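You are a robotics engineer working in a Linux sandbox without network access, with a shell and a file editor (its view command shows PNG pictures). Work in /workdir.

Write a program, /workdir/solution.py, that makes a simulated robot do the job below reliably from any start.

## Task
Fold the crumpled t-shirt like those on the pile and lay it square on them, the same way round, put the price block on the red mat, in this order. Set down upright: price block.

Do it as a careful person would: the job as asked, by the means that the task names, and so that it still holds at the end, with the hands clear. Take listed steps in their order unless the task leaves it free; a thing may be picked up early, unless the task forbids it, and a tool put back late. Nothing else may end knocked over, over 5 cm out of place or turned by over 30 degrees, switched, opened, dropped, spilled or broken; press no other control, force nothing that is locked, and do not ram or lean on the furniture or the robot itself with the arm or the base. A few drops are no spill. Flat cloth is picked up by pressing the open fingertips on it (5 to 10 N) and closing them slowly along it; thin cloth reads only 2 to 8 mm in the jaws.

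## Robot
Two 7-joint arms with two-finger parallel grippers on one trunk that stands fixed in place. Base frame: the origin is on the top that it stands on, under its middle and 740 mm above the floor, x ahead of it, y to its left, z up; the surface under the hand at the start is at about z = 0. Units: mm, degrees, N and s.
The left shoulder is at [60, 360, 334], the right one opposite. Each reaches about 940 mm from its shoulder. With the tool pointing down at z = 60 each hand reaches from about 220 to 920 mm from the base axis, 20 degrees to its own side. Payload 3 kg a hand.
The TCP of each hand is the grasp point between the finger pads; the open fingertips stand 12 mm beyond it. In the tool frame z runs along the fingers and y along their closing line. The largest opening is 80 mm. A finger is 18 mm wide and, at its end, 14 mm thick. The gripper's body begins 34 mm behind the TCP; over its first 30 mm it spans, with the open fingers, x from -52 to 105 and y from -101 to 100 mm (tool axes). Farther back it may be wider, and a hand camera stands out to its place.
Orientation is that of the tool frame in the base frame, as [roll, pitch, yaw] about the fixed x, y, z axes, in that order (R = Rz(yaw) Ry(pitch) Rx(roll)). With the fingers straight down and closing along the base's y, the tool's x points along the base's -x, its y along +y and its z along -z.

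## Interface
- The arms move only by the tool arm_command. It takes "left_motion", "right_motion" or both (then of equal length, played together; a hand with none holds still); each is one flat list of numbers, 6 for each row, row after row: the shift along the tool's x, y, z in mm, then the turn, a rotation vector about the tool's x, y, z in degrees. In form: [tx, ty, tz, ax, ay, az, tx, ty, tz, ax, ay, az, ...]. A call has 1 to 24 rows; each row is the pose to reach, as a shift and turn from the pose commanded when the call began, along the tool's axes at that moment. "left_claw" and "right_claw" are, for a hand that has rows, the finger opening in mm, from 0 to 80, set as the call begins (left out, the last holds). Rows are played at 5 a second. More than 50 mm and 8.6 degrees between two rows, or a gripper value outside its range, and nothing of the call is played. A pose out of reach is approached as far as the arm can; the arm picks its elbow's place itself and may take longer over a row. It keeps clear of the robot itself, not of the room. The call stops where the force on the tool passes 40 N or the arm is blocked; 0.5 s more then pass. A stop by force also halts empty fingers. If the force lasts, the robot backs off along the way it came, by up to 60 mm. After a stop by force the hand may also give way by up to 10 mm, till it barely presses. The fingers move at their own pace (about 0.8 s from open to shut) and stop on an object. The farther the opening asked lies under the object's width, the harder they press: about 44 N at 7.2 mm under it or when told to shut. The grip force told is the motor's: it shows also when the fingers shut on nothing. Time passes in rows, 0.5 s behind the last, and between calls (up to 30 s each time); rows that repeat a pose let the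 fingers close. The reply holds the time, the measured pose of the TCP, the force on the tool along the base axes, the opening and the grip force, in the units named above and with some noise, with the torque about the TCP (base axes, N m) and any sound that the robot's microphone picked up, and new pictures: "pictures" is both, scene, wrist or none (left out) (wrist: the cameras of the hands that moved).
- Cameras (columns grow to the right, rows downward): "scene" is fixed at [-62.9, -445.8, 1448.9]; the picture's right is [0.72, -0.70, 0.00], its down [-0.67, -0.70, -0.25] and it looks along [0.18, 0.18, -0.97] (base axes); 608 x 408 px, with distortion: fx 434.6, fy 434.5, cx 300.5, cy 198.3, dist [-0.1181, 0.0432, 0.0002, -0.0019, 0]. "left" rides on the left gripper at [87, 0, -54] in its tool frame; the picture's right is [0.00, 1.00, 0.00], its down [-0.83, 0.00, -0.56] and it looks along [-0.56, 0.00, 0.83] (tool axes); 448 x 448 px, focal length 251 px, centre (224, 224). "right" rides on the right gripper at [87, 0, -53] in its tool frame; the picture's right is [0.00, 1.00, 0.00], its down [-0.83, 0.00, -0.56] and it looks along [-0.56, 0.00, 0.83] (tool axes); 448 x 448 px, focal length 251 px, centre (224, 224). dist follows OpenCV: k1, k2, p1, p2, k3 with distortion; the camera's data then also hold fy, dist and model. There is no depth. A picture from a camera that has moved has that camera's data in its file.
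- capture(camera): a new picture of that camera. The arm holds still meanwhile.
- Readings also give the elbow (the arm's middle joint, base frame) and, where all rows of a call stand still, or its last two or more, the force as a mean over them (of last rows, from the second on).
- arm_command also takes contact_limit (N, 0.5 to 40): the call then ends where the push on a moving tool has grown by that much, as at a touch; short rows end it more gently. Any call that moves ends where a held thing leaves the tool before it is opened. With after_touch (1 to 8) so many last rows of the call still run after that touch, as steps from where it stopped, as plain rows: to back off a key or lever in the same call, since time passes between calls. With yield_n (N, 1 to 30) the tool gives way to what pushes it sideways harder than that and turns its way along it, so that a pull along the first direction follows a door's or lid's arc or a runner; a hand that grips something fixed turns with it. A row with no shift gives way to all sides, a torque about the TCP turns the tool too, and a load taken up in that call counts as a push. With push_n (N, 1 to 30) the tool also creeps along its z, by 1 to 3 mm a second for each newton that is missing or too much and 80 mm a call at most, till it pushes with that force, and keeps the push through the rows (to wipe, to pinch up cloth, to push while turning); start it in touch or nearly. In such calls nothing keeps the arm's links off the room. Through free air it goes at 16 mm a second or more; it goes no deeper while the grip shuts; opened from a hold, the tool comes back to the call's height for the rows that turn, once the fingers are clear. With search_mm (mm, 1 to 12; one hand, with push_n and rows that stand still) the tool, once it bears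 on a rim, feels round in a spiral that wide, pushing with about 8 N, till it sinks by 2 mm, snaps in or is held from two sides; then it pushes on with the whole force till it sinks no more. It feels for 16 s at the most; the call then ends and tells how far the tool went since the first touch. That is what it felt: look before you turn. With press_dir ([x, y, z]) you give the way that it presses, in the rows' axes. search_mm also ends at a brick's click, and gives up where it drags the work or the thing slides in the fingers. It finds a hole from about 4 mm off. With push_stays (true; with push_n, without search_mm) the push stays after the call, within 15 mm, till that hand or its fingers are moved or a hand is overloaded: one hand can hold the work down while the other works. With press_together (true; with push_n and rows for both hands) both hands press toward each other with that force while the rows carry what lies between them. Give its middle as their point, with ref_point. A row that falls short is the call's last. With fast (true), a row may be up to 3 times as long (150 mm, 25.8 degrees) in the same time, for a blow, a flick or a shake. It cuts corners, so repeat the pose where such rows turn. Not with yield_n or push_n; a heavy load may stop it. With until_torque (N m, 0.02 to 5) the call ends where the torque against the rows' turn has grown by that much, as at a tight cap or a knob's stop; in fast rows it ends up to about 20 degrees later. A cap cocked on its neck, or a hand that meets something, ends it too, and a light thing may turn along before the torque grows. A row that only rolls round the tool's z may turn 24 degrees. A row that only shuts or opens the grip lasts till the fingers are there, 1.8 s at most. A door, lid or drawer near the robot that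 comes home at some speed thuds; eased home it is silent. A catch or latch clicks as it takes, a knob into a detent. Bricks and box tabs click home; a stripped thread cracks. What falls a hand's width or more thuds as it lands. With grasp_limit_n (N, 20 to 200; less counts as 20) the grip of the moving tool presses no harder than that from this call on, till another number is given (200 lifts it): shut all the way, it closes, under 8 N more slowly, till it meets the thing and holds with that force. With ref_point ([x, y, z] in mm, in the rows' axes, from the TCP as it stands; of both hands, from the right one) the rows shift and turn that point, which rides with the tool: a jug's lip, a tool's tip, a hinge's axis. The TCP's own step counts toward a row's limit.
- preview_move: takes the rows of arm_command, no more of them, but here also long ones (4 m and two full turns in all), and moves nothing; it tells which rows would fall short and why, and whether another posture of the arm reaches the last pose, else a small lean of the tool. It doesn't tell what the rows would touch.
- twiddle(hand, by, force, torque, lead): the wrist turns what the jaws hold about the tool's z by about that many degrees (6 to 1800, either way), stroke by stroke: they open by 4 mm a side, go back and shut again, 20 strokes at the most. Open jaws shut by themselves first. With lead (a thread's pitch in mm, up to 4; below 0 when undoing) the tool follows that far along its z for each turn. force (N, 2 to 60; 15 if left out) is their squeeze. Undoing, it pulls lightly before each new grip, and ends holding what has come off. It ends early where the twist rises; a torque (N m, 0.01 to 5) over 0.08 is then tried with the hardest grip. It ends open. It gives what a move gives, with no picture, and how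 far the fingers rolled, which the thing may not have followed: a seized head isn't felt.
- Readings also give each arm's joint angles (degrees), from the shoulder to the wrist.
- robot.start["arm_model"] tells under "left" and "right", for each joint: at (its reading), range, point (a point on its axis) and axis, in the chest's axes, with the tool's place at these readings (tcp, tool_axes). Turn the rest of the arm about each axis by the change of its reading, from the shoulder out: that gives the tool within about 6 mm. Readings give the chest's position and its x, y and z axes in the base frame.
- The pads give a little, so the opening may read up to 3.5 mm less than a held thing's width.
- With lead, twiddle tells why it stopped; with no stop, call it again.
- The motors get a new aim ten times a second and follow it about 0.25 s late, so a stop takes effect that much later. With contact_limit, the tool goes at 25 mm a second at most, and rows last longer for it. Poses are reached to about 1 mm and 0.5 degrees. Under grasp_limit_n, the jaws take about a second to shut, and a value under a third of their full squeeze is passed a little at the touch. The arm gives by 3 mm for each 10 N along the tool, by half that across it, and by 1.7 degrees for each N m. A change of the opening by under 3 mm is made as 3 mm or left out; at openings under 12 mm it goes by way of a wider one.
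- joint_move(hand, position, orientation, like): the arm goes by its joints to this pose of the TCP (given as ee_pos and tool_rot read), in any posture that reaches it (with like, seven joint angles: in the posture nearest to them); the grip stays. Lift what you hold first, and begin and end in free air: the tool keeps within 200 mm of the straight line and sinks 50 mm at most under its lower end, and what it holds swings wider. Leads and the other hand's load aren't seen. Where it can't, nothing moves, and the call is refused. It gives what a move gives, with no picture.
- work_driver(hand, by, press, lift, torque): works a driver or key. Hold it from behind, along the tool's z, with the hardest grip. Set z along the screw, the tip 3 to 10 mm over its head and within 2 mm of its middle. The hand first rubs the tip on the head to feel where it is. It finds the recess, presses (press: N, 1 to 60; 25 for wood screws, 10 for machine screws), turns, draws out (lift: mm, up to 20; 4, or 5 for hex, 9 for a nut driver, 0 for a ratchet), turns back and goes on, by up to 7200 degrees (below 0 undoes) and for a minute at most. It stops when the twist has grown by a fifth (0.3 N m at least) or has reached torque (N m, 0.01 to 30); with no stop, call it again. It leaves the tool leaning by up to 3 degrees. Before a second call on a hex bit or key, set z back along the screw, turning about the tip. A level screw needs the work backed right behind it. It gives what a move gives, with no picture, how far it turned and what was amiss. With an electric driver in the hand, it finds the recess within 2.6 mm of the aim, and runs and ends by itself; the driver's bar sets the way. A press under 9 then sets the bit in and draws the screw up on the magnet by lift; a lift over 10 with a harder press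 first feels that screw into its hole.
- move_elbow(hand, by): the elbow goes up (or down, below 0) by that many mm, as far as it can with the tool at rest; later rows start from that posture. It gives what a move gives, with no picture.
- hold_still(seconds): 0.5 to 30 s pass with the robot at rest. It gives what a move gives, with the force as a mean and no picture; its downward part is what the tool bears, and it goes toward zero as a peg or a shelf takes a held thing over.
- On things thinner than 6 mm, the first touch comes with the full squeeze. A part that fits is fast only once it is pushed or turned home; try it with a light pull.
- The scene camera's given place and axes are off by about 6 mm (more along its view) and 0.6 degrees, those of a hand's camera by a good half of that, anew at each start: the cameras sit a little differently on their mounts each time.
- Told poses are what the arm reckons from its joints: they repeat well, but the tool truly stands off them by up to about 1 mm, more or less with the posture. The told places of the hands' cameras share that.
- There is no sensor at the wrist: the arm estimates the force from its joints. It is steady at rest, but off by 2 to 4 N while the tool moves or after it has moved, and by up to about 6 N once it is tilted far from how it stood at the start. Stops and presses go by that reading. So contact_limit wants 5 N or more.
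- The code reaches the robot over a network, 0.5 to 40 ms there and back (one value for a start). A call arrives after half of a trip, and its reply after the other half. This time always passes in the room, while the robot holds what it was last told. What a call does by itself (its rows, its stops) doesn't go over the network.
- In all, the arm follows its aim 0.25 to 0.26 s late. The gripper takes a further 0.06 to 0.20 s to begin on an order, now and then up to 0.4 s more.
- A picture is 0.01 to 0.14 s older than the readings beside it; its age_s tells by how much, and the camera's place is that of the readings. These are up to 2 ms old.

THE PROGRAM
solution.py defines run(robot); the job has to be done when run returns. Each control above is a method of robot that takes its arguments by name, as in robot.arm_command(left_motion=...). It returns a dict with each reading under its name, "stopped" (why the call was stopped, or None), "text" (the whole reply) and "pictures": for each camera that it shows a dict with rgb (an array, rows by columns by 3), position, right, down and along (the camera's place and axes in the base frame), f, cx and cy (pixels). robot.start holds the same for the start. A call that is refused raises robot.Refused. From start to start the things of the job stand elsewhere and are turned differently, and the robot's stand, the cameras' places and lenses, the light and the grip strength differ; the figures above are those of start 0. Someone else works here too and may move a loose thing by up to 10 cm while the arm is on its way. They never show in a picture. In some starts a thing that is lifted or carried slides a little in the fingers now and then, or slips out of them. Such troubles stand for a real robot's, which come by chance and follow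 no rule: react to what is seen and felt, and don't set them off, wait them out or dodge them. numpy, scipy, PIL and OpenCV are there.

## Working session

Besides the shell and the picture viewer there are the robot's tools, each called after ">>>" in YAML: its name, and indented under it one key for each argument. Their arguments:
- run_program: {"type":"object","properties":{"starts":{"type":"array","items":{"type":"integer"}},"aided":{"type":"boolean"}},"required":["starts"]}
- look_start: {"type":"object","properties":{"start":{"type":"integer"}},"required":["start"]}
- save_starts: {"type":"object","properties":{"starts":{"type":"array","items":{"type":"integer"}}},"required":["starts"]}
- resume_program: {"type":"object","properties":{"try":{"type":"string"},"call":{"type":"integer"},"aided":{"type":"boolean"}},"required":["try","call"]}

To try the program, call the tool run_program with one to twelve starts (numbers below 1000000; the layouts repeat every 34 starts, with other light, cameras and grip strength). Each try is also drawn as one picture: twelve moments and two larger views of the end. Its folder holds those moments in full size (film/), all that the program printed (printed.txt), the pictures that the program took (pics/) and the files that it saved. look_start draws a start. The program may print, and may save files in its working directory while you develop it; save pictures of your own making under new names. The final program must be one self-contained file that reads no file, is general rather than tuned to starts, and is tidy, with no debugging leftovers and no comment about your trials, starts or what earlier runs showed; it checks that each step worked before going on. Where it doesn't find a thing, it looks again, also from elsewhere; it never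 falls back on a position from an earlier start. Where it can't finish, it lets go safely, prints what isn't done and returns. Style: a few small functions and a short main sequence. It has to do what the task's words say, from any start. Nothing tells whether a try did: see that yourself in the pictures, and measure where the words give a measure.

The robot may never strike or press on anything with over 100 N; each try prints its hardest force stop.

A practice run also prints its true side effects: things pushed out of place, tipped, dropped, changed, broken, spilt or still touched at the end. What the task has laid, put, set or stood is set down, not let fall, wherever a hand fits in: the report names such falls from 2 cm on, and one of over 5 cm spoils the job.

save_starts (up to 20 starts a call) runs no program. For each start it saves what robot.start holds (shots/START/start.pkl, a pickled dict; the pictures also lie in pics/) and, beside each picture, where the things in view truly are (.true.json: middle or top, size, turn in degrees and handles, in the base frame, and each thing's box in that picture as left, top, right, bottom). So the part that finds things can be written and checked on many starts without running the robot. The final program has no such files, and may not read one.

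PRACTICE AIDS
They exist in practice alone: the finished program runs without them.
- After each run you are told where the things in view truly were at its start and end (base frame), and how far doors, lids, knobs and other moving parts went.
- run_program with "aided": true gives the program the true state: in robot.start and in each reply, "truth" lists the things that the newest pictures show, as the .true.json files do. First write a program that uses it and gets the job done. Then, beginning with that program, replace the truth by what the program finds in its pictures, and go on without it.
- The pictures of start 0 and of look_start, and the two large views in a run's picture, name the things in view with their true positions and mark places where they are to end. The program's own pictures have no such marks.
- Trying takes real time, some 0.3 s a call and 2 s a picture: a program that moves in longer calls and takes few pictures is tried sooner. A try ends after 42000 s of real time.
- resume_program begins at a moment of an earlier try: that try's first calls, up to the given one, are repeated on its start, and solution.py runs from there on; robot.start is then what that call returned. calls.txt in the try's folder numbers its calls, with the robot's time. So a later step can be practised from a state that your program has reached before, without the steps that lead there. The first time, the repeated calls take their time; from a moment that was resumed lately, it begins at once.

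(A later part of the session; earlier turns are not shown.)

```bash
cd /workdir; sed -n 1,420p dev/c_steps.py
```

```text
# ---------------------------------------------------------------- looking round

def nearer(place):
    return 'left' if place[1] > 0 else 'right'


def look(arms, centre, apart=150, z=400):
    """A picture from each hand of the table round `centre`."""
    arms.travel(leaned({h: np.r_[centre + [0, apart * SIDE[h]], z, -90 * SIDE[h], 0, 8 * SIDE[h]] for h in HANDS}))
    return arms.shots()


def overhead(arms, centre, z=290, hand=None, sides=(-40, 40)):
    """Pictures from side by side, straight above `centre`, by the nearer hand."""
    hand = hand or nearer(centre)
    out = heading(way(heading(centre - SHOULDER[hand])) + way(heading(centre - POLE)))
    pictures = []
    for side in sides:
        xy = Frame(centre, out).at(34, side)
        arms.travel(leaned({hand: np.r_[xy, z, wrist_turn(hand, xy, out), -16 * way(out)]}))
        pictures += arms.shots([hand])
    return pictures


def survey(arms, attempt=0):
    """A coarse plan of all the table. Each further attempt sees it from other places."""
    ahead = (0, 70, -70)[attempt % 3]
    arms.travel({hand: rest(hand) + [ahead, 0, 0, 0, 0, 0] for hand in HANDS})
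    return Plan(arms.shots() + look(arms, np.array([330 + ahead, 0]), 230, 450), (300, 0), (400, 920), cell=4, z=20)


class Folded(Frame):
    """A folded shirt: a frame at its middle that faces its collar, its length, width and the height of its top."""

    def __init__(self, plan, mask, top):
        frame, *size = box(plan.xy[mask])
        marks = plan.xy[mask & plan.printed()]
        if len(marks) * plan.cell ** 2 < 500:
            raise Failed('no print shows on the folded shirt')
        quarter = round(wrap(heading(frame.origin - marks.mean(axis=0)) - frame.angle) / 90)
        super().__init__(frame.origin, wrap(frame.angle + 90 * quarter))
        self.length, self.width = np.roll(size, quarter)
        self.top = top

    def gap(self, points):
        """How far the points are from the shirt."""
        return norm(np.maximum(abs(self.of(points)) - np.array([self.length, self.width]) / 2, 0), axis=-1)


def measure_folded(arms, centre, hand=None):
    """Measure the folded shirt near `centre`, from right above it."""
    for _ in range(3):
        pictures = overhead(arms, centre, 330, hand)
        plan = Plan(pictures, centre, 230, z=40)
        top = np.median(plan.heights(110)[plan.nearest(plan.cloth(), centre, 15000)])
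        plan = Plan(pictures, centre, 230, z=top - 8)
        shirt = Folded(plan, plan.nearest(plan.cloth(), centre, 15000), top)
        if norm(shirt.origin - centre) < 45:
            break
        centre = shirt.origin
    log('folded', show(shirt))
    return shirt


class Site:
    """The pile, the middle of the heap, the table's front edge and the bench, which is the place to fold at."""

    def __init__(self, arms):
        for attempt in range(3):
            plan = survey(arms, attempt)
            blobs = plan.blobs(plan.cloth(), 15000)
            if len(blobs) > 1:
                break
        else:
            raise Failed('the pile and the shirt are not both in sight')
        blobs.sort(key=lambda blob: -(blob & plan.printed()).sum() * (blob.sum() / np.prod(box(plan.xy[blob])[1:])) ** 4)
        self.front = front_edge(plan.pictures[2:])
        self.heap = plan.xy[max(blobs[1:], key=np.sum)].mean(axis=0)
        self.pile = measure_folded(arms, plan.xy[blobs[0]].mean(axis=0))
        self.blocks = [plan.xy[blob].mean(axis=0) for blob in self.sighted(plan, WOOD, BLOCK)[:1]]
        self.bench = min(BENCHES, key=lambda bench: (abs(bench.of(self.pile.origin)[1]) < 280 or bench.origin[0] > self.front,
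                                                     abs(wrap(bench.angle - self.pile.angle)) < 90))
        log('site', self.front, self.heap.round(), show(self.bench), np.round(self.blocks).tolist(), {h: m.round(1).tolist() for h, m in arms.mounts.items()})

    def sighted(self, plan, colour, size):
        """The patches on the table that may be a thing of this colour and size, those nearest to the pile first."""
        gap, area = self.pile.gap(plan.xy), size[0] * size[1]
        blobs = plan.blobs(plan.colour(*colour) & (gap > 12) & (plan.xy[..., 0] < self.front + 10), area / 4)
        return sorted((blob for blob in blobs if blob.sum() * plan.cell ** 2 < 4 * area), key=lambda blob: gap[blob].mean())


def outline(arms, site):
    """The points of the table that the shirt covers."""
    middle = site.bench.at(200)
    plan = Plan(look(arms, middle), middle, 380)
    return plan.xy[plan.nearest(plan.cloth() & (site.pile.gap(plan.xy) > 25), middle, 15000)]


# ---------------------------------------------------------------- handling cloth

def point(xy, z, closing, tilt=0):
    return np.r_[xy, z, closing, tilt]


def pinch(arms, station, width, shift=(0, 0)):
    """Press the open fingertips on the cloth and close them; the hands move by `shift` meanwhile."""
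    hands = list(station)
    arms.move([leaned({h: raised(pose, 35) for h, pose in station.items()}), {h: raised(pose, 8) for h, pose in station.items()},
               station], 30, claw=width)
    arms.play([station] * int(max(pose[2] for pose in station.values()) / 4), push_n=8)
    shut = {h: pose + np.r_[shift, 0, 0, 0, 0] for h, pose in arms.poses(hands).items()}
    for eased in (0, 3, 3):
        shut = {h: raised(pose, eased) for h, pose in shut.items()}
        if arms.play(divided([arms.poses(hands), shut], 12) + [shut] * 2, claw=0):
            break
    check_hold(arms, hands)


def check_hold(arms, hands):
    if not all(1.2 < arms.opening(hand) < 40 for hand in hands):
        raise Failed('the cloth is not in the jaws')


def release(arms, hands, slack, wipe=()):
    """Loosen the jaws by `slack`, draw them along the stations `wipe` so that the cloth slides out, and take them away."""
    way_out = [arms.poses(hands), *wipe]
    clear = {hand: raised(pose, 25) for hand, pose in way_out[-1].items()}
    arms.play(way_out[:1] * 3 + divided(way_out + [clear], 15), claw=[slack + 2 * arms.opening(hand) for hand in way_out[0]])
    arms.play([clear] * 2 + divided([clear, over(clear, 80)], 35), claw=80)


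def lead(arms, tracks, width, step, slack, wipe=0):
    """Pinch the cloth at the tracks' first points, take it along them and let go before their last `wipe` points."""
    stations = arms.start_on(ways_along(tracks))
    held = len(stations) - wipe
    pinch(arms, stations[0], width, way(tracks[0][0][3]) * width / 2)
    arms.move(stations[1:held], step)
    check_hold(arms, stations[0])
    release(arms, stations[0], slack, stations[held:])


def turn_over(start, end, inward, heights, apex):
    """A track that takes an edge from `start` over to `end`."""
    return [point(start + (end - start) * (1 - np.cos(np.pi * k)) / 2, np.interp(k, (0, 1), heights) + apex * np.sin(np.pi * k), inward)
            for k in np.linspace(0, 1, 7)[1:]]


def until(done, step, arms, site, points, *more):
    """Do a step on the shirt, look at it, and do the step again while its outline is not as it should be."""
    for _ in range(4):
        try:
            step(arms, site, points, *more)
        except Failed as failure:
            log('FAILED', step.__name__, failure)
            arms.let_go()
        points = outline(arms, site)
        if done(site, points, *more):
            return points
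        log('NOT DONE', step.__name__)
    raise Failed('the step "%s" does not come out right' % step.__name__.replace('_', ' '))


# ---------------------------------------------------------------- spreading the shirt

# Places to fold at: each frame stands at the hem's middle and faces the collar.
BENCHES = [Frame((595, 0), 180), Frame((58, 0), 0), Frame((205, -290), 30), Frame((205, 290), -30)]


def heap_lobes(arms, place):
    """The heap's middle and the tips of what sticks out of it, the large and flat ones first."""
    for _ in range(3):
        plan = Plan(overhead(arms, place), place, 230, z=10)
        heap = plan.nearest(plan.cloth(), place, 12000)
        place, last = plan.xy[heap].mean(axis=0), place
        if norm(place - last) < 45:
            break
    heights = plan.heights()
    lobes = sorted(plan.lobes(heap), key=lambda lobe: -lobe[0].sum() / (max(np.median(heights[lobe[0]]), 15) + 10))
    log('lobes', place.round(), [(tip.round().tolist(), int(part.sum() * 4), float(np.median(heights[part]))) for part, tip in lobes])
    if len(lobes) < 2:
        raise Failed('no cuffs show on the heap')
    return place, lobes


def bring_heap(arms, site):
    """Slide the heap to the bench, its collar toward the hem's place. Returns where the left and right cuff then are."""
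    heap, lobes = heap_lobes(arms, site.heap)
    collar, *cuffs = [tip for _, tip in sorted(lobes[:3], key=lambda lobe: -lobe[0].sum())]
    if len(cuffs) < 2:
        raise Failed('the cuffs do not both show')
    now = Frame(np.mean(cuffs, axis=0), heading(cuffs[0] - cuffs[1]) - 90)
    now = Frame(now.origin, now.angle + 180 * (now.of(collar)[0] > 0))
    goal = Frame(site.bench.at(250), now.angle + wrap(site.bench.angle - now.angle))
    track = [point(heap, 30, now.angle), point(heap, 36, now.angle), point(goal.at(*now.of(heap)), 36, goal.angle)]
    stations = arms.start_on(ways_along([track]))
    arms.move(stations[:1], 30, claw=80)
    arms.jaws(stations[0], 0)
    check_hold(arms, stations[0])
    arms.move(stations[1:])
    release(arms, stations[0], 80)
    site.heap = goal.at(*now.of(heap))
    return [goal.at(0, side * norm(cuffs[0] - cuffs[1]) / 2) for side in (1, -1)]


def open_out(arms, site, points, cuffs):
    """Hang the shirt by its cuffs, pull it wide and lay it down hem first."""
    bench = site.bench
    if np.ptp(bench.of(points)[:, 1]) < 330:
        tips = [tip for _, tip in heap_lobes(arms, points.mean(axis=0))[1]]
        left, right = (min(tips, key=lambda tip: norm(tip - cuff)) for cuff in cuffs)
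    else:
        left, right = (points[np.argsort(-side * bench.of(points)[:, 1])[:60]].mean(axis=0) for side in (1, -1))
    if norm(left - right) < 140:
        raise Failed('the cuffs do not both show')
    angle = bench.angle + wrap(heading(left - right) - 90 - bench.angle)
    hang = [(170, 420, 200), (125, 330, 235), (140, 305, 235), (180, 265, 235), (245, 187, 235), (310, 110, 235), (315, 60, 200)]
    tracks = [[point(cuff + 4 * side * way(angle + 90), z, angle) for z in (20, 150)]
              + [point(bench.at(s, side * t), z, bench.angle) for s, z, t in hang] for cuff, side in ((left, 1), (right, -1))]
    stations = arms.start_on(ways_along(tracks))
    hands = list(stations[0])
    pinch(arms, stations[0], 60)
    arms.move(stations[1:4])
    outward = {h: np.r_[side * way(bench.angle + 90), 0, 0, 0, 0] for h, side in zip(hands, (1, -1))}
    arms.play([{h: pose + outward[h] * by for h, pose in stations[3].items()} for by in range(10, 61, 10)], contact_limit=7)
    check_hold(arms, hands)
    slack = norm(np.subtract(*(arms.pose(hand)[:2] for hand in hands))) / 2 - 235 - 12
    arms.move([leaned({h: pose + outward[h] * slack for h, pose in station.items()}) for station in stations[3:]])
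    release(arms, hands, 54)


def hem_shows(site, points, *_):
    hem, width, fill = hem_frame(points, site.bench.angle, 80)
    log('hem', show(hem), round(width), round(fill, 3))
    return width > 1.5 * site.pile.width and fill > 0.85


def lay_flat(arms, site, points):
    """Hang the shirt by its hem and lay it down collar first, its hem at the bench's origin."""
    bench = site.bench
    hem, width, _ = hem_frame(points, bench.angle, 80)
    lay = [(470, 430), (435, 402), (330, 330), (210, 210), (150, 150), (90, 90), (45, 48), (25, 26)]
    tracks = []
    for t in (width / 2 - 18, 18 - width / 2):
        grip = edge(hem.of(points), 1, t, -1) + 27
        tracks.append([point(hem.at(s, t), z, hem.angle) for s, z in ((grip - 20, 20), (grip, 120), (grip, 250), (grip, 460))]
                      + [point(bench.at(s, t), z, bench.angle) for s, z in lay])
    stations = arms.start_on(ways_along(tracks))
    for pose in [pose for station in stations[-2:] for pose in station.values()]:
        pose[2] += 0.45 * norm(pose[4:])
    pinch(arms, stations[0], 40, 20 * way(hem.angle))
    arms.move(stations[1:5])
    arms.move(stations[4:])
    check_hold(arms, stations[0])
    release(arms, stations[0], 30)


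def lies_flat(site, points):
    hem, width, fill = hem_frame(points, site.bench.angle, 200)
    log('flat', show(hem), round(width), round(fill, 3), hem.of(points)[:, 0].max().round())
    return width > 1.6 * site.pile.width and fill > 0.95 and hem.of(points)[:, 0].max() > 1.8 * site.pile.length


def spread_shirt(arms, site):
    """Get from the heap to the shirt lying flat, face down, on the bench. Returns its outline."""
    cuffs = retried(arms, bring_heap, site)
    points = until(hem_shows, open_out, arms, site, np.array([site.heap]), cuffs)
    return until(lies_flat, lay_flat, arms, site, points)


# ---------------------------------------------------------------- folding

def flap_grips(site, points, hem, side, line):
    """Where the hem and the sleeve on one side still reach out beyond the line t = `line`, as (s, t) of the edge."""
    st = hem.of(points[points[:, 0] < site.front])
    sleeve = max(range(230, int(st[:, 0].max()) - 40, 6), key=lambda s: side * edge(st, 0, s, side, 14) + 0.05 * s)
    return [(s, edge(st, 0, s, side)) for s in (sleeve, max(42, 125 - norm(hem.origin - POLE))) if side * (edge(st, 0, s, side) - line) > 32]


def fold_side(arms, site, points, hem, side, line):
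    """Fold one side of the shirt in, about the line t = `line` of the hem's frame."""
    inward, tracks = hem.angle - 90 * side, []
    for s, t in flap_grips(site, points, hem, side, line):
        grip = t - 24 * side
        start, end = hem.at(s, grip), hem.at(s, 2 * line - grip + 12 * side)
        log('  grip', s, round(grip), round(line))
        tracks.append([point(hem.at(s, grip + 18 * side), 21, inward)]
                      + turn_over(start, end, inward, (18, 28), 0.75 * abs(grip - line)))
    lead(arms, tracks if ways_along(tracks) else tracks[:1], 36, 30, slack=24)


def side_is_in(*args):
    return not flap_grips(*args)


def fold_half(arms, site, points):
    """Fold the collar end over, so that the shoulders come to lie on the hem."""
    hem, width, fill = hem_frame(points, site.bench.angle, 300)
    st, inward, tracks = hem.of(points), hem.angle + 180, []
    room = max(0, 190 - norm(hem.origin - POLE))
    shoulders = np.array([edge(st, 0, st[:, 0].max() - 56, side) - 15 * side for side in (1, -1)])
    for t, landing in zip(shoulders, shoulders - shoulders.mean() + [3, -3]):
        top = edge(st, 1, t, 1)
        flap = max(38, hem.at(top, t)[0] + 26 - site.front)
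        start, end = hem.at(room + top - flap, t), hem.at(room + flap - 10, landing)
        log('strip', show(hem), round(width), round(fill, 3), st[:, 0].max().round(), round(top), round(flap), round(t))
        tracks.append([point(hem.at(top - flap + 25, t), 21, inward, 3), point(start, 24, inward)]
                      + turn_over(start, end, inward, (24, 34), 135) + [point(end + (flap - 6) * way(inward), 42, inward, 22)])
    lead(arms, tracks, 50, 35, slack=12, wipe=1)


def is_halved(site, points):
    return box(points)[1] < 1.3 * site.pile.length


def fold_shirt(arms, site, points):
    """Fold both sides of the flat shirt in and then fold it in half. Returns the folded shirt."""
    half = site.pile.width / 2 - 7
    for side in (1, -1):
        hem, width, _ = hem_frame(points, site.bench.angle, 200)
        points = until(side_is_in, fold_side, arms, site, points, hem, side, half if side > 0 else width / 2 - 7 - 2 * half)
    return until(is_halved, fold_half, arms, site, points).mean(axis=0)


# ---------------------------------------------------------------- stacking

def towed(packet, pile, normal, turn, passing):
    """The shirt's frames on a way to the pile, its edge `normal` leading, that comes in `turn` degrees off square."""
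    approach = pile.angle + normal + turn
    corners = [packet.origin, *passing, pile.origin - 230 * way(approach), pile.origin]
    line = np.vstack([corners[0]] + [np.linspace(a, b, int(norm(b - a) / 10) + 2)[1:] for a, b in zip(corners, corners[1:])])
    line = ndimage.uniform_filter1d(np.pad(line, ((6, 6), (0, 0)), 'reflect', reflect_type='odd'), 13, axis=0)[6:-6]
    frames, skews = [Frame(packet.origin, packet.angle)], []
    for last, place in zip(line, line[1:]):
        angle, to_go = frames[-1].angle, len(line) - len(frames)
        skew = wrap(heading(place - last) - normal - angle)
        if to_go > 23:
            angle += np.clip(0.15 * skew, -5, 5)
        else:
            angle += wrap(pile.angle - angle) * 2 / to_go * (24 - to_go) / (47 - to_go)
        frames.append(Frame(place, angle))
        skews.append(abs(skew))
    return frames, np.array(skews)


def tow_way(packet, site):
    """The best way to draw the folded shirt onto the pile: the leading edge, its frames, and the first that meets the pile."""
    pile, options = site.pile, []
    rim = np.array([p for p in product(np.linspace(-0.5, 0.5, 5), repeat=2) if max(map(abs, p)) == 0.5]) * [packet.length, packet.width]
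    passings = [[]] + [[np.array([x, SHOULDER[nearer(pile.origin)][1]])] for x in (270, 310, 350)]
    for normal, turn, passing in product((90, -90), range(-90, 91, 10), passings):
        frames, skews = towed(packet, pile, normal, turn, passing)
        rims = np.array([frame.origin + rim @ frame.axes for frame in frames])
        free = min((norm(rims - centre, axis=2) - radius).min() for centre, radius in FEET + [(place, 35) for place in site.blocks])
        too_far = max(frame.origin[0] for frame in frames[5:]) - min(site.front - 90, 540)
        cost = 4 * max(0, 20 - free) + 2 * max(0, too_far) + 0.5 * abs(turn) + 0.5 * len(frames) + 0.001 * (skews ** 2).sum()
        options.append((cost, normal, frames, np.flatnonzero(pile.gap(rims).min(axis=1) < 1)[0], (turn, passing, round(free), round(cost))))
    best = min(options, key=lambda option: option[0])
    log('tow', best[1], best[4], round(wrap(best[2][best[3]].angle - pile.angle)))
    return best[1:4]


def stack(arms, site, place):
    """Pinch one side of the folded shirt, slide it along the table and draw it up onto the pile."""
    pile = site.pile = measure_folded(arms, site.pile.origin)
    packet = measure_folded(arms, place, nearer(pile.origin))
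    normal, frames, on_pile = tow_way(packet, site)
    out = way(normal)
    grip = (packet.width / 2 - 36) * out
    track = [point(packet.at(*grip + 30 * out), 22, packet.angle + normal + 180, 8)]
    for i in range(2, len(frames) - 2, 3):
        z = np.interp(i, [on_pile - 13, on_pile - 2, len(frames) - 12, len(frames)], [32, pile.top + 72, pile.top + 85, pile.top + 55])
        track.append(point(frames[i].at(*grip), z, frames[i].angle + normal + 180))
    inward = frames[-1].angle + normal + 180 + 0.1 * (frames[-1].angle - frames[on_pile].angle)
    track += [point(pile.at(*grip + by * out), pile.top + z, inward) for by, z in ((0, 50), (18, 27), (40, 30))]
    lead(arms, [track], 60, 35, slack=18, wipe=1)


def check_stack(arms, site):
    pile, whole = site.pile, measure_folded(arms, site.pile.origin)
    if whole.top < pile.top + 10 or whole.length > pile.length + 35 or whole.width > pile.width + 35:
        raise Failed('the shirt does not lie square on the pile')


# ---------------------------------------------------------------- the block

def find(arms, site, colour, size, place=None):
    """A frame along the thing of this colour and size, seen from right above. It is first looked for at `place`."""
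    for attempt in range(4):
        places = [place]
        if place is None or attempt:
            plan = survey(arms, attempt)
            places = [plan.xy[blob].mean(axis=0) for blob in site.sighted(plan, colour, size)[:2]]
        for place in places:
            for _ in range(3):
                plan = Plan(overhead(arms, place, 240, sides=[0]), place, 170, cell=1, z=size[2])
                found = [box(plan.xy[blob]) for blob in site.sighted(plan, colour, size)]
                log('  find', size, place.round(), [(show(f), round(a), round(b)) for f, a, b in found])
                if not found:
                    break
                frame, length, width = min(found, key=lambda one: norm(np.subtract(one[1:], size[:2])))
                if norm(frame.origin - place) < 25 and abs(np.subtract((length, width), size[:2])).max() < 14:
                    return frame
                place = frame.origin
    raise Failed('the %s is not in sight' % ('block' if size == BLOCK else 'mat'))


def body_gap(poses, pile):
    """How far the gripper's body stays from the pile with the folded shirt on it."""
    corners = np.array([(x, y, -34) for x in (-45, 0, 45) for y in (-101, -50, 0, 50, 101)] + [(105, y, -34) for y in (-25, 25)])
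    places = poses[:, None, :3] + corners @ rotation(poses).as_matrix().transpose(0, 2, 1)
    return np.hypot(pile.gap(places[..., :2]), np.maximum(places[..., 2] - pile.top - 25, 0)).min()


def block_ways(site, block, mat):
    """Ways to take the block and set it on the mat, the easiest first. The hand leans alike all along, so it stays upright."""
    hand, options = nearer(mat.origin), []
    for quarter, lean, turn, shift in product(range(4), (0, 12, 22, 30, 38, 46), range(0, 360, 15), (-14, 0, 14)):
        take, put = (np.r_[xy, z, wrist_turn(hand, xy, yaw)] for xy, z, yaw in (
```

```bash
cd /workdir; sed -n 420,480p dev/c_steps.py; ls runs | tail -20; cat tmp/lg.sh; cat tmp/pin.py; cat tmp/looks.py; cat tmp/p1.py; cat tmp/k4.py; nproc; free -g
```

```text
        take, put = (np.r_[xy, z, wrist_turn(hand, xy, yaw)] for xy, z, yaw in (
            (block.origin, 25, block.angle + 90 * quarter), (mat.at(shift), 25 + MAT[2], mat.angle + turn)))
        carry = np.vstack([take, np.linspace(take, put, 7) + [0, 0, 16, 0], put])
        poses = np.c_[carry, -lean * way(carry[:, 3]).T]
        cost = (3 * strain({hand: poses}).max() + 5 * max(0, 22 - body_gap(poses, site.pile)) + 0.015 * lean ** 2
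                + 25 * (quarter % 2) + 0.4 * abs(shift) + 0.08 * abs(put[3] - take[3]) + 15 * abs(way(turn + 90 * quarter)[1]))
        options.append((cost, poses, (quarter, lean, turn, shift)))
    options.sort(key=lambda option: option[0])
    log('block ways', [(round(o[0]), o[2]) for o in options[:3]])
    return [[{hand: pose} for pose in (backed(poses[0], 80), *poses, backed(poses[-1], 60))] for _, poses, _ in options[:12:3]]


def backed(pose, by):
    """The pose drawn back along the fingers."""
    return pose - np.r_[rotation(pose).apply([0, 0, by]), 0, 0, 0]


def move_block(arms, site):
    """Take the block, carry it just above the table, set it down on the mat and see that it stands there."""
    mat, block = find(arms, site, RED, MAT), find(arms, site, WOOD, BLOCK, *site.blocks)
    hover, take, *carry, put, away = arms.start_on(block_ways(site, block, mat))
    hand, = take
    arms.move([hover], claw=80)
    plan = Plan(arms.shots([hand]), block.origin, 70, cell=1, z=BLOCK[2] * 0.7)
    seen = plan.xy[plan.nearest(plan.colour(*WOOD), block.origin, 900)].mean(axis=0)
    log('hover', block.of(seen).round())
    if norm(seen - block.origin) > 16:
        raise Failed('the block has been moved')
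    arms.move([take], 20, contact_limit=15)
    arms.jaws([hand], 0, grasp_limit_n=30)
    if arms.opening(hand) < BLOCK[1] - 8:
        raise Failed('the block is not in the jaws')
    arms.move(carry, 25)
    arms.play(divided([carry[-1], put], 4) + [put], contact_limit=20)
    arms.jaws([hand], 80)
    arms.move([away, over(put, 130)], 30)
    offset = mat.of(find(arms, site, WOOD, BLOCK, mat.origin).origin)
    log('on mat', offset.round())
    if abs(offset[0]) > 26 or abs(offset[1]) > 18:
        raise Failed('the block does not stand on the mat')


def retried(arms, step, *args):
    """Do a step; where it fails, let go and begin it anew."""
    for last in (False, False, False, True):
        try:
            return step(arms, *args)
        except Failed as failure:
            log('FAILED', step.__name__, failure)
            if last:
                raise
            arms.let_go()
029_start18
029_start19
029_start2
029_start22
029_start24
029_start3
029_start32
029_start33
029_start5
030_start33
031_start1
031_start18
031_start2
031_start24
031_start3
031_start32
031_start33
031_start4
031_start5
031_start7
#!/bin/sh
# lg.sh run start... : the short log
r=$1; shift
for s in "$@"; do echo "== $s"; grep -E -v '^[0-9]+ (shot|joi [0-9] [lr] t=[0-9.]+ real=[0-9]+  l|arm [0-9]+ [a-z_,]* ?t=[0-9.]+ real=[0-9]+  l)|force changed|^front|  find|^hover|^  ways|^lobes' /workdir/runs/${r}_start$s/log.txt | sed 's/  */ /g;s/ real=[0-9]*//;s/{.left.*//' | cut -c1-${W:-190}; done
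import re,glob,sys
for r in sys.argv[1:]:
  for f in sorted(glob.glob(f'runs/{r}_start*/log.txt')):
    L=[l for l in open(f) if re.match(r'\d+ arm',l)]; out=[]
    for a,b in zip(L,L[1:]):
        if 'push_n' in a:
            P=re.findall(r'[lr]\((-?\d+) (-?\d+) (-?\d+)\) F(-?\d+)',a); Q=re.findall(r' o([\d.]+)',b)
            st=re.search(r'row \d \((\w)\w+ hand\): (?:the )?force.* at (\d+) N',b)
            out.append('/'.join(f'{p[2]}:{p[3]}' for p in P if int(p[2])<60)+('!'+st.group(1)+st.group(2) if st else ''))
    print(f.split('/')[1],*out)
# looks.py run... : every pair of pictures laid flat
exec(open('tmp/t1.py').read().split("if __name__")[0])
ims=[]; skip=int(sys.argv[1]); K=float(sys.argv[2])
for r in sys.argv[3:]:
    fs=[f for f in sorted(glob.glob(f'runs/{r}/pics/*.png')) if '/000_' not in f and 'scene' not in f]
    for a,b in list(zip(fs[::2],fs[1::2]))[skip:]:
        P=[load(a),load(b)]; two=a[-8:]!=b[-8:]
        c=np.mean([p['position'][:2] for p in P],0)
        if not two: c=c+35*way(heading(P[0]['down']))
        half=290 if two else 190
        pl=Plan(P,c,half,cell=half/150/K,z=4 if two else 30); im=show(pl)
        for x in range(-100,800,100):
            for y in range(-900,1000,100): cv2.circle(im,px(pl,(x,y)),1,(0,0,255),-1)
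        cv2.putText(im,'%s %s (%d,%d)'%(r[:3]+r[9:],a.split('/')[-1][:3],*c),(4,14),0,.45,(255,255,255),1); ims.append(im)
sheet(ims,1920)
# p1.py z K run picA picB [run picA picB ...] : pair laid flat
exec(open('tmp/t1.py').read().split("if __name__")[0])
z=float(sys.argv[1]); K=float(sys.argv[2]); ims=[]; A=sys.argv[3:]
for r,a,b in zip(A[::3],A[1::3],A[2::3]):
    P=[load(glob.glob(f'runs/{r}/pics/{int(k):03d}_*.png')[0]) for k in (a,b)]
    c=np.mean([p['position'][:2] for p in P],0)+35*way(heading(P[0]['down']))
    pl=Plan(P,c,170,cell=1/K,z=z); im=show(pl)
    for x in range(-100,800,50):
        for y in range(-900,1000,50): cv2.circle(im,px(pl,(x,y)),1+(x%100==0 and y%100==0),(0,0,255),-1)
    cv2.putText(im,'%s %s (%d,%d)'%(r,a,*c),(4,14),0,.45,(255,255,255),1); ims.append(im)
sheet(ims,1920)
exec(open('tmp/k3.py').read().split("exec('if 1'")[0])
b=Frame((52,0),0)
for s1,s2,t2 in ((90,340,172),(110,340,172),(130,340,172),(110,370,165),(130,370,165),(150,370,165),(100,310,175)):
    show('%d %d'%(s1,s2),side_tracks(b,1,85,[(s1,136),(s2,t2)]))
2
               total        used        free      shared  buff/cache   available
Mem:               3           0           3           0           0           3
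Swap:              0           0           0
```

View /workdir/start0/pics/000_scene.png

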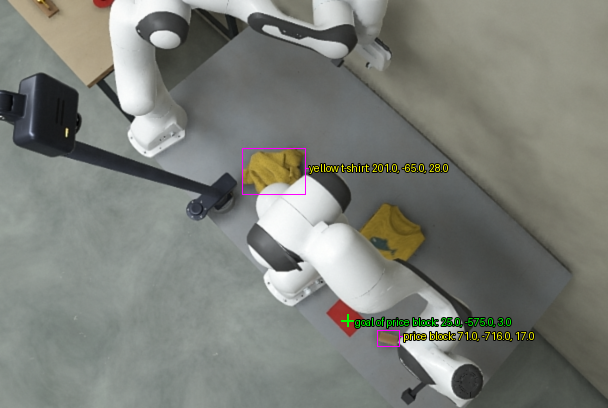

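```bash
cd /workdir; ls runs/031_start3 runs/031_start3/film; W=150 sh tmp/lg.sh 031 3 1 2 32; cat tmp/k3.py; cat tmp/t1.py
```

```text
runs/031_start3:
calls.txt
film
film.png
log.txt
pics
printed.txt
solution.py

runs/031_start3/film:
00_0s.png
01_18s.png
02_34s.png
03_56s.png
04_73s.png
05_90s.png
06_110s.png
07_131s.png
08_159s.png
09_190s.png
10_229s.png
11_262s.png
== 3
folded [ 314. -512.] -18.4 225x183 top 34
site 679.0 [ 166. -118.] [595. 0.] 180.0 [[133.0, -723.0]] 
hem [450. 27.] 184.0 322 0.973
flat [590. -1.] 178.5 325 0.986 436.0
 grip 326 183 85
 grip 42 137 85
 grip 308 -136 -48
 grip 42 -98 -48
strip [591. 2.] 179.5 186 0.98 436.0 423 38 73
strip [591. 2.] 179.5 186 0.98 436.0 421 38 -73
folded [ 314. -513.] -18.4 226x185 top 33
folded [504. 2.] 1.4 219x184 top 26
tow -90 (0, [], 92, 30) -2
folded [ 311. -515.] -12.8 215x195 top 68
block ways [(24, (2, 30, 180, -14)), (27, (2, 38, 180, 0)), (27, (2, 30, 165, -14))]
on mat [-14. 0.]
== 1
folded [ 287. -502.] 33.7 228x189 top 30
site 677.0 [181. -60.] [595. 0.] 180.0 [[29.0, -738.0]] 
hem [451. 20.] 182.5 318 0.969
flat [588. -1.] 178.5 320 0.98 435.0
 grip 338 163 87
 grip 42 135 87
 grip 284 -157 -54
 grip 42 -97 -54
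strip [591. -0.] 178.5 188 0.974 434.0 420 38 72
strip [591. -0.] 178.5 188 0.974 434.0 415 38 -81
folded [ 287. -501.] 33.7 227x188 top 30
folded [513. -4.] 0.0 228x198 top 24
tow -90 (-50, [], 24, 66) -61
folded [ 304. -505.] 26.1 251x219 top 62
block ways [(26, (2, 30, 180, -14)), (27, (0, 30, 180, -14)), (28, (2, 38, 180, 0))]
on mat [-12. 1.]
== 2
folded [ 59. 571.] 167.6 225x184 top 36
site 471.0 [146. 97.] [58. 0.] 0.0 [[383.0, 776.0]] 
36 arm 3 t=68.1 STOP row 1 (left hand): force passed its limit at 48 N (the readings are fr l(275 118 13) F-1 o9.7 j18,-4,164,-10 r(289 -106 16) F3 o6
hem [210. -41.] 3.5 325 0.976
FAILED lay_flat the arms cannot reach there
flat [202. -80.] 14.0 377 0.809 260.0
NOT DONE lay_flat
55 arm 4 t=98.4 STOP row 4 (left hand): force passed its limit at 50 N (the readings are fr l(230 106 16) F5 o2.9 j15,-4,162,-23 r(252 -184 17) F6 o2.
flat [52. 2.] 0.5 329 0.991 441.0
 grip 284 169 85
 grip 73.20563368721409 138 85
 grip 308 -146 -41
 grip 65.8367746409014 -111 -41
NOT DONE fold_side
 grip 65.8367746409014 -73 -41
strip [57. 20.] -2.0 186 0.942 431.0 419 38 85
strip [57. 20.] -2.0 186 0.942 431.0 416 38 -65
folded [ 60. 570.] 166.8 224x184 top 36
folded [258. 31.] -180.0 224x214 top 24
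tow -90 (90, [array([270., 360.])], -20, 355) 9
folded [105. 589.] 169.8 315x237 top 40
== 32
folded [187. 604.] -159.0 225x187 top 33
site 469.0 [263. 153.] [58. 0.] 0.0 [[401.0, 726.0]] 
26 joint_move REFUSED right [ 330. -640. 480.] [ -40. -37. -0. 135. -0. 72. -130.] it found no way there; nothing moved
37 arm 3 t=66.3 STOP row 1 (left hand): force passed its limit at 55 N (the readings are fr l(308 107 14) F3 o32.6 j19,1,160,0 r(289 -104 16) F1 o10.6
hem [201. -13.] 0.5 318 0.98
flat [51. 0.] 1.5 323 0.984 446.0
 grip 344 212 86
 grip 74.37221996630791 137 86
 grip 326 -156 -48
 grip 67.46139711807007 -106 -48
NOT DONE fold_side
 grip 67.46139711807007 -76 -48
strip [50. 4.] 1.0 198 0.95 446.0 428 38 67
strip [50. 4.] 1.0 198 0.95 446.0 421 38 -85
folded [187. 604.] -158.9 224x186 top 34
folded [268. 19.] -180.0 226x218 top 24
tow -90 (10, [array([350., 360.])], 18, 54) -2
folded [186. 617.] -154.4 232x224 top 60
src=open('tmp/k2.py').read()
exec(src.split("if __name__")[0])
code=open('dev/a_geo.py').read(); i=code.index('def strain'); j=code.index('def leaned')
exec(code[i:j].replace('def strain','def faults_of').replace('return sum(np.maximum(fault, 0).max(axis=1) for fault in faults)','return faults'))
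i=code.index('def ways_along'); exec(code[i:].replace('worst < 20','worst < 250').replace("    log('  ways'","    if 0: log('  ways'"))
NAMES=['joint','floor','ahead','pole','footL','footR']
def show(name,tracks,full=False):
    st=ways_along(tracks)[0]; rows=divided([over(st[0])]+st+[over(st[-1])],30); R={h:np.array([r[h] for r in rows]) for h in st[0]}
    k=strain(R).argmax(); F=faults_of({h:R[h][k:k+1] for h in R}); names=[h[0]+n for h in R for n in NAMES]+['arms']
    print(name,'row %d/%d'%(k,len(rows)),[R[h][k].round().astype(int).tolist() for h in R],[(n,int(f.argmax()),int(f.max())) for n,f in zip(names,F) if f.max()>1])
exec('if 1'+src.split("if __name__=='__main__'")[1])
import sys,json,glob
exec(open('dev/a_geo.py').read()); exec(open('dev/b_see.py').read())
def load(f):
    p=json.load(open(f[:-4]+'.json')); p={k:np.array(v) if isinstance(v,list) else v for k,v in p.items()}
    p['rgb']=cv2.imread(f)[:,:,::-1]; return p
def show(pl,mask=None,k=1):
    im=np.clip(pl.rgb*255,0,255).astype(np.uint8)[:,:,::-1].copy()
    if mask is not None: im[mask&~ndimage.binary_erosion(mask)]=(255,0,0)
    return cv2.resize(im[::-1,::-1],None,fx=k,fy=k,interpolation=cv2.INTER_CUBIC)
def px(pl,p,k=1): return (int(((pl.xy[-1,-1,1]-p[1])/pl.cell+.5)*k),int(((pl.xy[-1,-1,0]-p[0])/pl.cell+.5)*k))
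def sheet(ims,W=1900,name='tmp/v.jpg'):
    rows=[[]];w=0
    for im in ims:
        if w+im.shape[1]>W and rows[-1]: rows.append([]);w=0
        rows[-1].append(im);w+=im.shape[1]
    rows=[np.hstack([np.pad(i,((0,max(j.shape[0] for j in r)-i.shape[0]),(0,0),(0,0))) for i in r]) for r in rows];W=max(r.shape[1] for r in rows)
    cv2.imwrite(name,np.vstack([np.pad(r,((0,0),(0,W-r.shape[1]),(0,0))) for r in rows]),[1,88])
if __name__=='__main__':
  import time
  for f,d in (('011_start13/pics/021_left',80),('011_start14/pics/021_left',80),('011_start19/pics/021_left',80),('009_start14/pics/062_left',230),('009_start14/pics/079_left',230)):
    t=time.time(); pl=Plan([load('runs/'+f+'.png')],(400,0),350); m=pl.blobs(pl.cloth(),5000)[0]
    fr,w,fill=hem_frame(pl.xy[m],180,d,2); print(fr.origin.round(),fr.angle,round(w),round(fill,3),round(time.time()-t,2))
```

View /workdir/runs/031_start3/film.png

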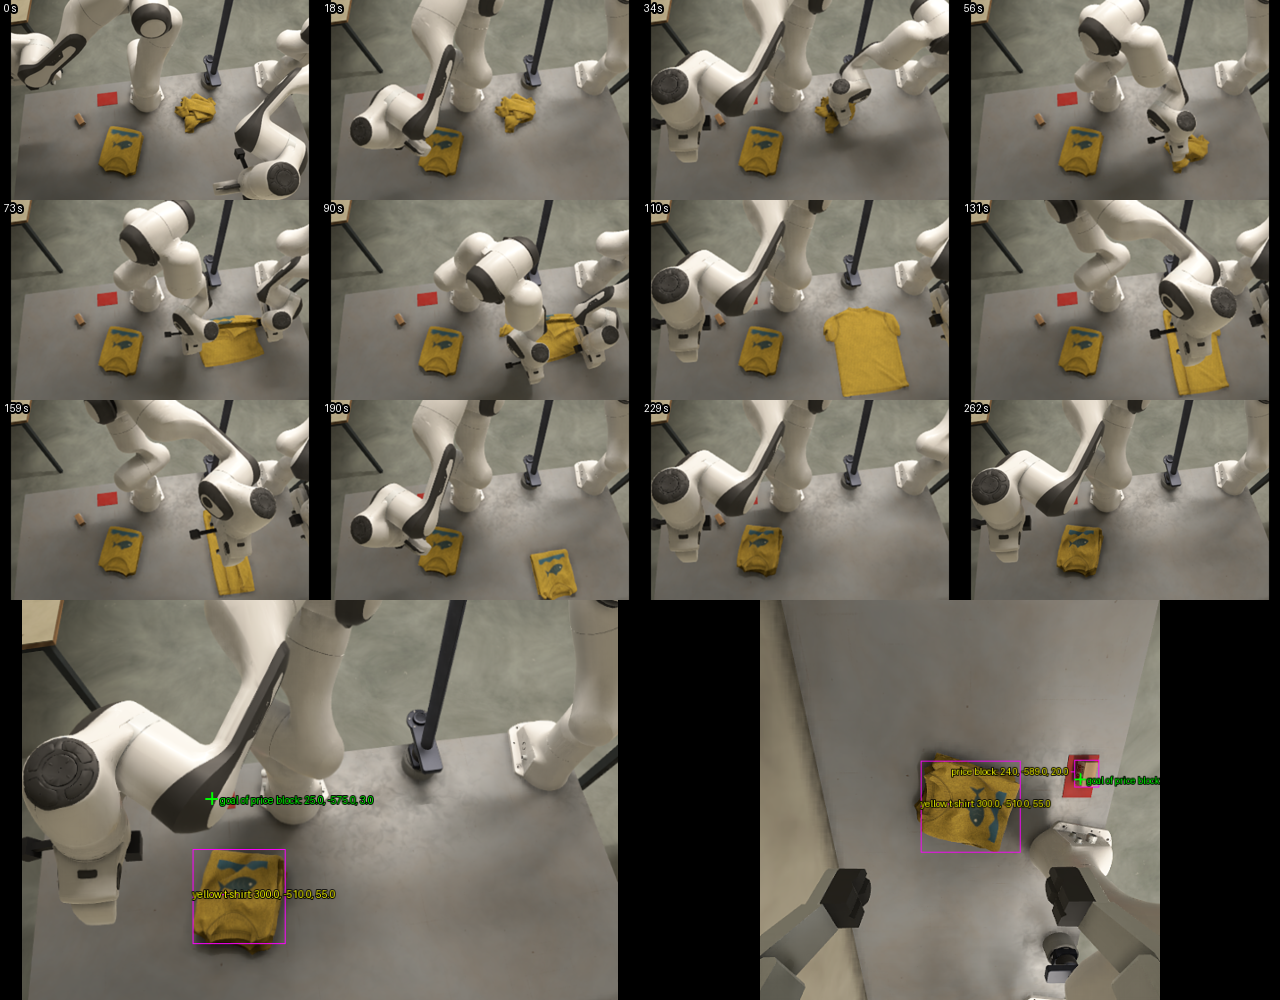

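View /workdir/runs/031_start32/film.png

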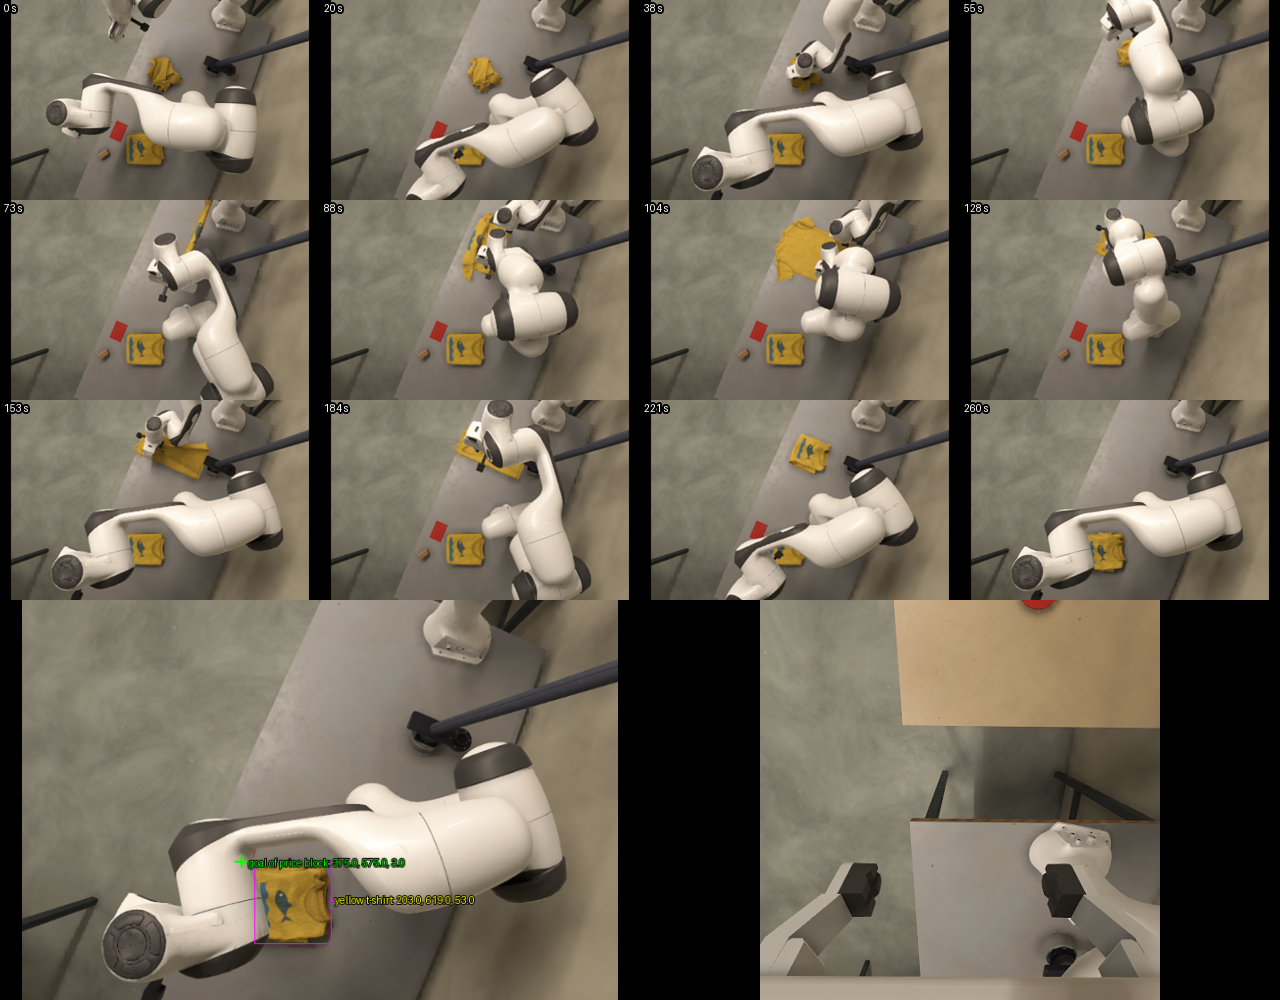

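```bash
cd /workdir; for r in $(ls runs | cut -c1-3 | sort -u); do d=$(ls -d runs/${r}_* | head -1); echo "$r $(ls -d runs/${r}_* | sed 's/.*start//' | tr '\n' ' ') | $(grep -A1 -E 'def (stack|tow|carry|slide)' $d/solution.py | grep '"""' | cut -c5-130 | tr '\n' ' ')"; done; for f in dev/r[3-6].py; do echo "## $f"; cat $f; done; cat runs/031_start1/log.txt | grep -n -B3 -A3 'folded \[513' | cut -c1-160
```

```text
002 1  | 
004 3  | 
005 3  | 
006 17 21 32 33  | 
007 0 13 14 16 19 8  | 
008 13 14 19  | 
009 14  | 
010 14  | 
011 0 13 14 16 19 8  | 
012 2 4 9  | """Pinch the folded shirt's far side, slide it round the arm's foot and draw it up onto the pile.""" 
013 14 29 5  | """Pinch the folded shirt's far side, slide it round the arm's foot and draw it up onto the pile.""" 
014 14  | """Pinch the folded shirt's far side, slide it round the arm's foot and draw it up onto the pile.""" 
015 14  | """Pinch the folded shirt's far side, slide it round the arm's foot and draw it up onto the pile.""" 
016 14  | """Lift the folded shirt by its far side and lay it on the pile, near side first.""" 
017 14  | """Lift the folded shirt by one side and lay it face up on the pile, the other side first.""" 
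018 14  | """Lift the folded shirt by one side and lay it face up on the pile, the other side first.""" 
019 14  | """Lift the folded shirt by one side and lay it face up on the pile, the other side first.""" 
020 14  | """Lift the folded shirt by one side and lay it face up on the pile, the other side first.""" 
021 14  | """Lift the folded shirt by one side and lay it face up on the pile, the other side first.""" 
022 14  | """Lift the folded shirt by one side and lay it face up on the pile, the other side first.""" 
023 14  | """Where the folded shirt lies while its point `grip` is drawn through the waypoints, pulling toward `bearing`.""" """The best way to draw the folded shirt onto the pile: the grip, the way its edge faces, and the shirt's frames.""" """Pinch one edge of the folded shirt, slide it along the table and draw it up onto the pile.""" 
024 14  | """Where the folded shirt lies while its point `grip` is drawn through the waypoints, pulling toward `bearing`.""" """The best way to draw the folded shirt onto the pile: the grip, the way its edge faces, and the shirt's frames.""" """Pinch one edge of the folded shirt, slide it along the table and draw it up onto the pile.""" 
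025 14  | """Where the folded shirt lies while its point `grip` is drawn through the waypoints, pulling toward `bearing`.""" """The best way to draw the folded shirt onto the pile: the grip, the way its edge faces, and the shirt's frames.""" """Pinch one edge of the folded shirt, slide it along the table and draw it up onto the pile.""" 
026 14  | """Where the folded shirt lies while its point `grip` is drawn through the waypoints, pulling toward `bearing`.""" """The best way to draw the folded shirt onto the pile: the grip, the way its edge faces, and the shirt's frames.""" """Pinch one edge of the folded shirt, slide it along the table and draw it up onto the pile.""" 
027 14  | """Where the folded shirt lies while its point `grip` is drawn through the waypoints, pulling toward `bearing`.""" """The best way to draw the folded shirt onto the pile: the grip, the way its edge faces, and the shirt's frames.""" """Pinch one edge of the folded shirt, slide it along the table and draw it up onto the pile.""" 
028 0 12 18 19 2 20 22 27 3 32 33 9  | """The shirt's frames on a way to the pile, its edge `normal` leading, that comes in `turn` degrees off square.""" """The best way to draw the folded shirt onto the pile: the leading edge, its frames, and the first that meets the pile.""" """Pinch one side of the folded shirt, slide it along the table and draw it up onto the pile.""" 
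029 0 13 14 18 19 2 22 24 3 32 33 5  | """The shirt's frames on a way to the pile, its edge `normal` leading, that comes in `turn` degrees off square.""" """The best way to draw the folded shirt onto the pile: the leading edge, its frames, and the first that meets the pile.""" """Pinch one side of the folded shirt, slide it along the table and draw it up onto the pile.""" 
030 33  | """The shirt's frames on a way to the pile, its edge `normal` leading, that comes in `turn` degrees off square.""" """The best way to draw the folded shirt onto the pile: the leading edge, its frames, and the first that meets the pile.""" """Pinch one side of the folded shirt, slide it along the table and draw it up onto the pile.""" 
031 1 18 2 24 3 32 33 4 5 7  | """The shirt's frames on a way to the pile, its edge `normal` leading, that comes in `turn` degrees off square.""" """The best way to draw the folded shirt onto the pile: the leading edge, its frames, and the first that meets the pile.""" """Pinch one side of the folded shirt, slide it along the table and draw it up onto the pile.""" 
## dev/r3.py
def run(robot):
    robot = Spy(robot); arms = Arms(robot)
    J = lambda: log('   J', *[(np.round(arms.reading[h + '_joint angles']).astype(int).tolist(), np.round(arms.reading[h + '_elbow']).astype(int).tolist()) for h in HANDS])
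    for mode in (0, 1):
        log('---', mode); ly, lx = 9, 22
        P = lambda x, z, l: {h: np.r_[x, 70 * SIDE[h], z, -90 * SIDE[h], -l, -ly * SIDE[h]] for h in HANDS}
        try:
            J()
            if mode: arms.travel({})
            for h in HANDS:
                if mode: arms.reading = robot.joint_move(hand=h, position=arms.reading[h + '_ee_pos'], orientation=arms.reading[h + '_tool_rot'], like=[-46, -38, 0, 135, 0, 70, -135])
                else: arms.reading = robot.move_elbow(hand=h, by=300)
            J()
            look(arms, np.array([395., 0])); J()
            arms.travel(P(540, 130, 0))
            for p in (P(380, 160, 0), P(200, 62, lx * .8), P(175, 62, lx), P(200, 110, lx), P(230, 160, lx)):
                arms.move([p])
            J(); look(arms, np.array([395., 0])); J()
        except (Failed, robot.Refused) as e: log(e)
## dev/r4.py
def run(robot):
    robot = Spy(robot); arms = Arms(robot)
    now = arms.poses(); log(now)
    wipe = leaned({h: np.r_[p[0] + 32, p[1], 42, p[3], 22, 0] for h, p in now.items()}); log(wipe)
    rows = [now] * 3 + divided([now, wipe], 15) + divided([wipe, over(wipe)], 35)
    log(robot.preview_move(**arms.motions(rows))['text'])
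    for i, row in enumerate(rows):
        arms.play([row], claw=18); log('   ', arms.reading['left_joint angles'], arms.reading['right_joint angles'])
        if i in (2, 5, 6, 8): shots(arms)
    packet = measure_folded(arms, np.array([490., 0]), 'right')
    log('packet', show(packet))
## dev/r5.py
def run(robot):
    robot = Spy(robot); arms = Arms(robot)
    site = Site(arms)
    heap_lobes(arms, site.heap)
    retried(arms, move_block, site)
    arms.travel({})
## dev/r6.py
def rotation(pose):
    pose = np.asarray(pose, float)
    upright = Rotation.from_euler('xz', np.stack([180 + 0 * pose[..., 3], 180 + pose[..., 3]], axis=-1), degrees=True)
    return Rotation.from_rotvec(pose[..., [5, 4, 4]] * [1, -1, 0], degrees=True) * upright
UPPER, FORE, KINKS = 326.6, 392.8, (14.6, 12.1)
def skeleton(hand, poses):
    tool = rotation(poses).as_matrix()
    fingers = tool[:, :, 2]
    top = poses[:, :3] - 207 * fingers - np.r_[SHOULDER[hand], 334]
    turn = heading(top.T)
    ahead = np.c_[way(turn).T, 0 * turn]
    pitch = np.degrees(np.arctan2((fingers * ahead).sum(1), -fingers[:, 2]))
    wrist = np.array([norm(top[:, :2], axis=1), top[:, 2]]) - 88 * way(pitch)
    reach = np.clip(norm(wrist, axis=0), 100, 715)
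    lift = heading(wrist) + np.degrees(np.arccos((UPPER ** 2 + reach ** 2 - FORE ** 2) / (2 * UPPER * reach)))
    bend = np.degrees(np.arccos((reach ** 2 - UPPER ** 2 - FORE ** 2) / (2 * UPPER * FORE))) + sum(KINKS)
    tilt = 90 - KINKS[0] - lift
    return np.array([-SIDE[hand] * turn, tilt, 0 * turn, bend, 0 * turn, 180 - pitch - tilt - bend, SIDE[hand] * (poses[:, 3] - turn)]).T
def run(robot):
    t = 0
    for hand, p in (('left', rest('left')), ('right', rest('right')), ('left', [290,167,407,-90,0,8]), ('right', [290,-167,407,90,0,-8]),
                    ('left', [290,-100,407,-90,0,8]), ('left', [290,-40,407,-90,0,0]), ('left', [290,167,407,20,0,0]), ('left', [290,167,407,-240,0,0]),
                    ('right', rest('right')), ('left', [400,-200,150,-90,0,0]), ('left', [0,750,200,90,0,0]), ('left', [230,100,150,0,0,10]), ('left', [200,200,130,-90,-20,20]),
                    ('left', [180,260,330,-90,-20,20]), ('left', [150,300,330,-90,-25,15]), ('left', [400,360,100,0,0,0]), ('left', [20,20,300,-90,0,0]),
                    ('left', [400,0,130,-90,0,0]), ('left', [400,0,130,-90,20,0]), ('left', [400,0,130,-90,-20,0]), ('left', [330,200,130,-90,20,20])):
        p = np.array(p, float); q = skeleton(hand, p[None])[0]
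        try:
            r = robot.joint_move(hand=hand, position=p[:3].tolist(), orientation=rotation(p).as_euler('xyz', degrees=True).tolist(), like=q.tolist())
            log(hand[0], p.astype(int), 'like', q.astype(int), 'got', np.array(r[hand + '_joint angles']).astype(int), np.round(np.array(r[hand + '_ee_pos']) - p[:3]), 'dt %.1f' % (r['time_s'] - t), r['stopped'],
                [l for l in r['text'].split('\n') if not l.startswith(('left_', 'right_', 'chest', 'time_s', 'stopped', 'left joints', 'right joints', 'stops so far'))]); t = r['time_s']
        except robot.Refused as e:
            log(hand[0], p.astype(int), 'like', q.astype(int), 'REFUSED', str(e)[:200])
123-107 shot right [([[588, 40, 10], [579, -37, 10], [520, -84, 19], [509, 65, 9]], [621.0, 6.0, 2.0], 0.29, 38.0)]
124-108 joi 0 r t=204.3 real=1544  l(330 640 480) F2 o79.9 j-37,0,134,-11 r(530 49 330) F2 o79.9 j23,4,84,3
125-109 shot right [([[588, 40, 10], [579, -37, 10], [520, -84, 19], [509, 65, 9]], [621.0, 6.0, 2.0], 0.29, 38.0)]
126:folded [513.  -4.] 0.0 228x198 top 24
127-tow -90 (-50, [], 24, 66) -61
128-  ways [(('r', (-90,)), 28, 0), (('l', (90,)), 101, 74), (('l', (-90,)), 101, 74)]
129-110 joi 0 r t=207.7 real=1551  l(330 640 480) F2 o79.9 j-37,0,134,-11 r(514 -97 122) F3 o79.9 j15,9,135,10grep: runs/002_start1/solution.py: No such file or directory
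```

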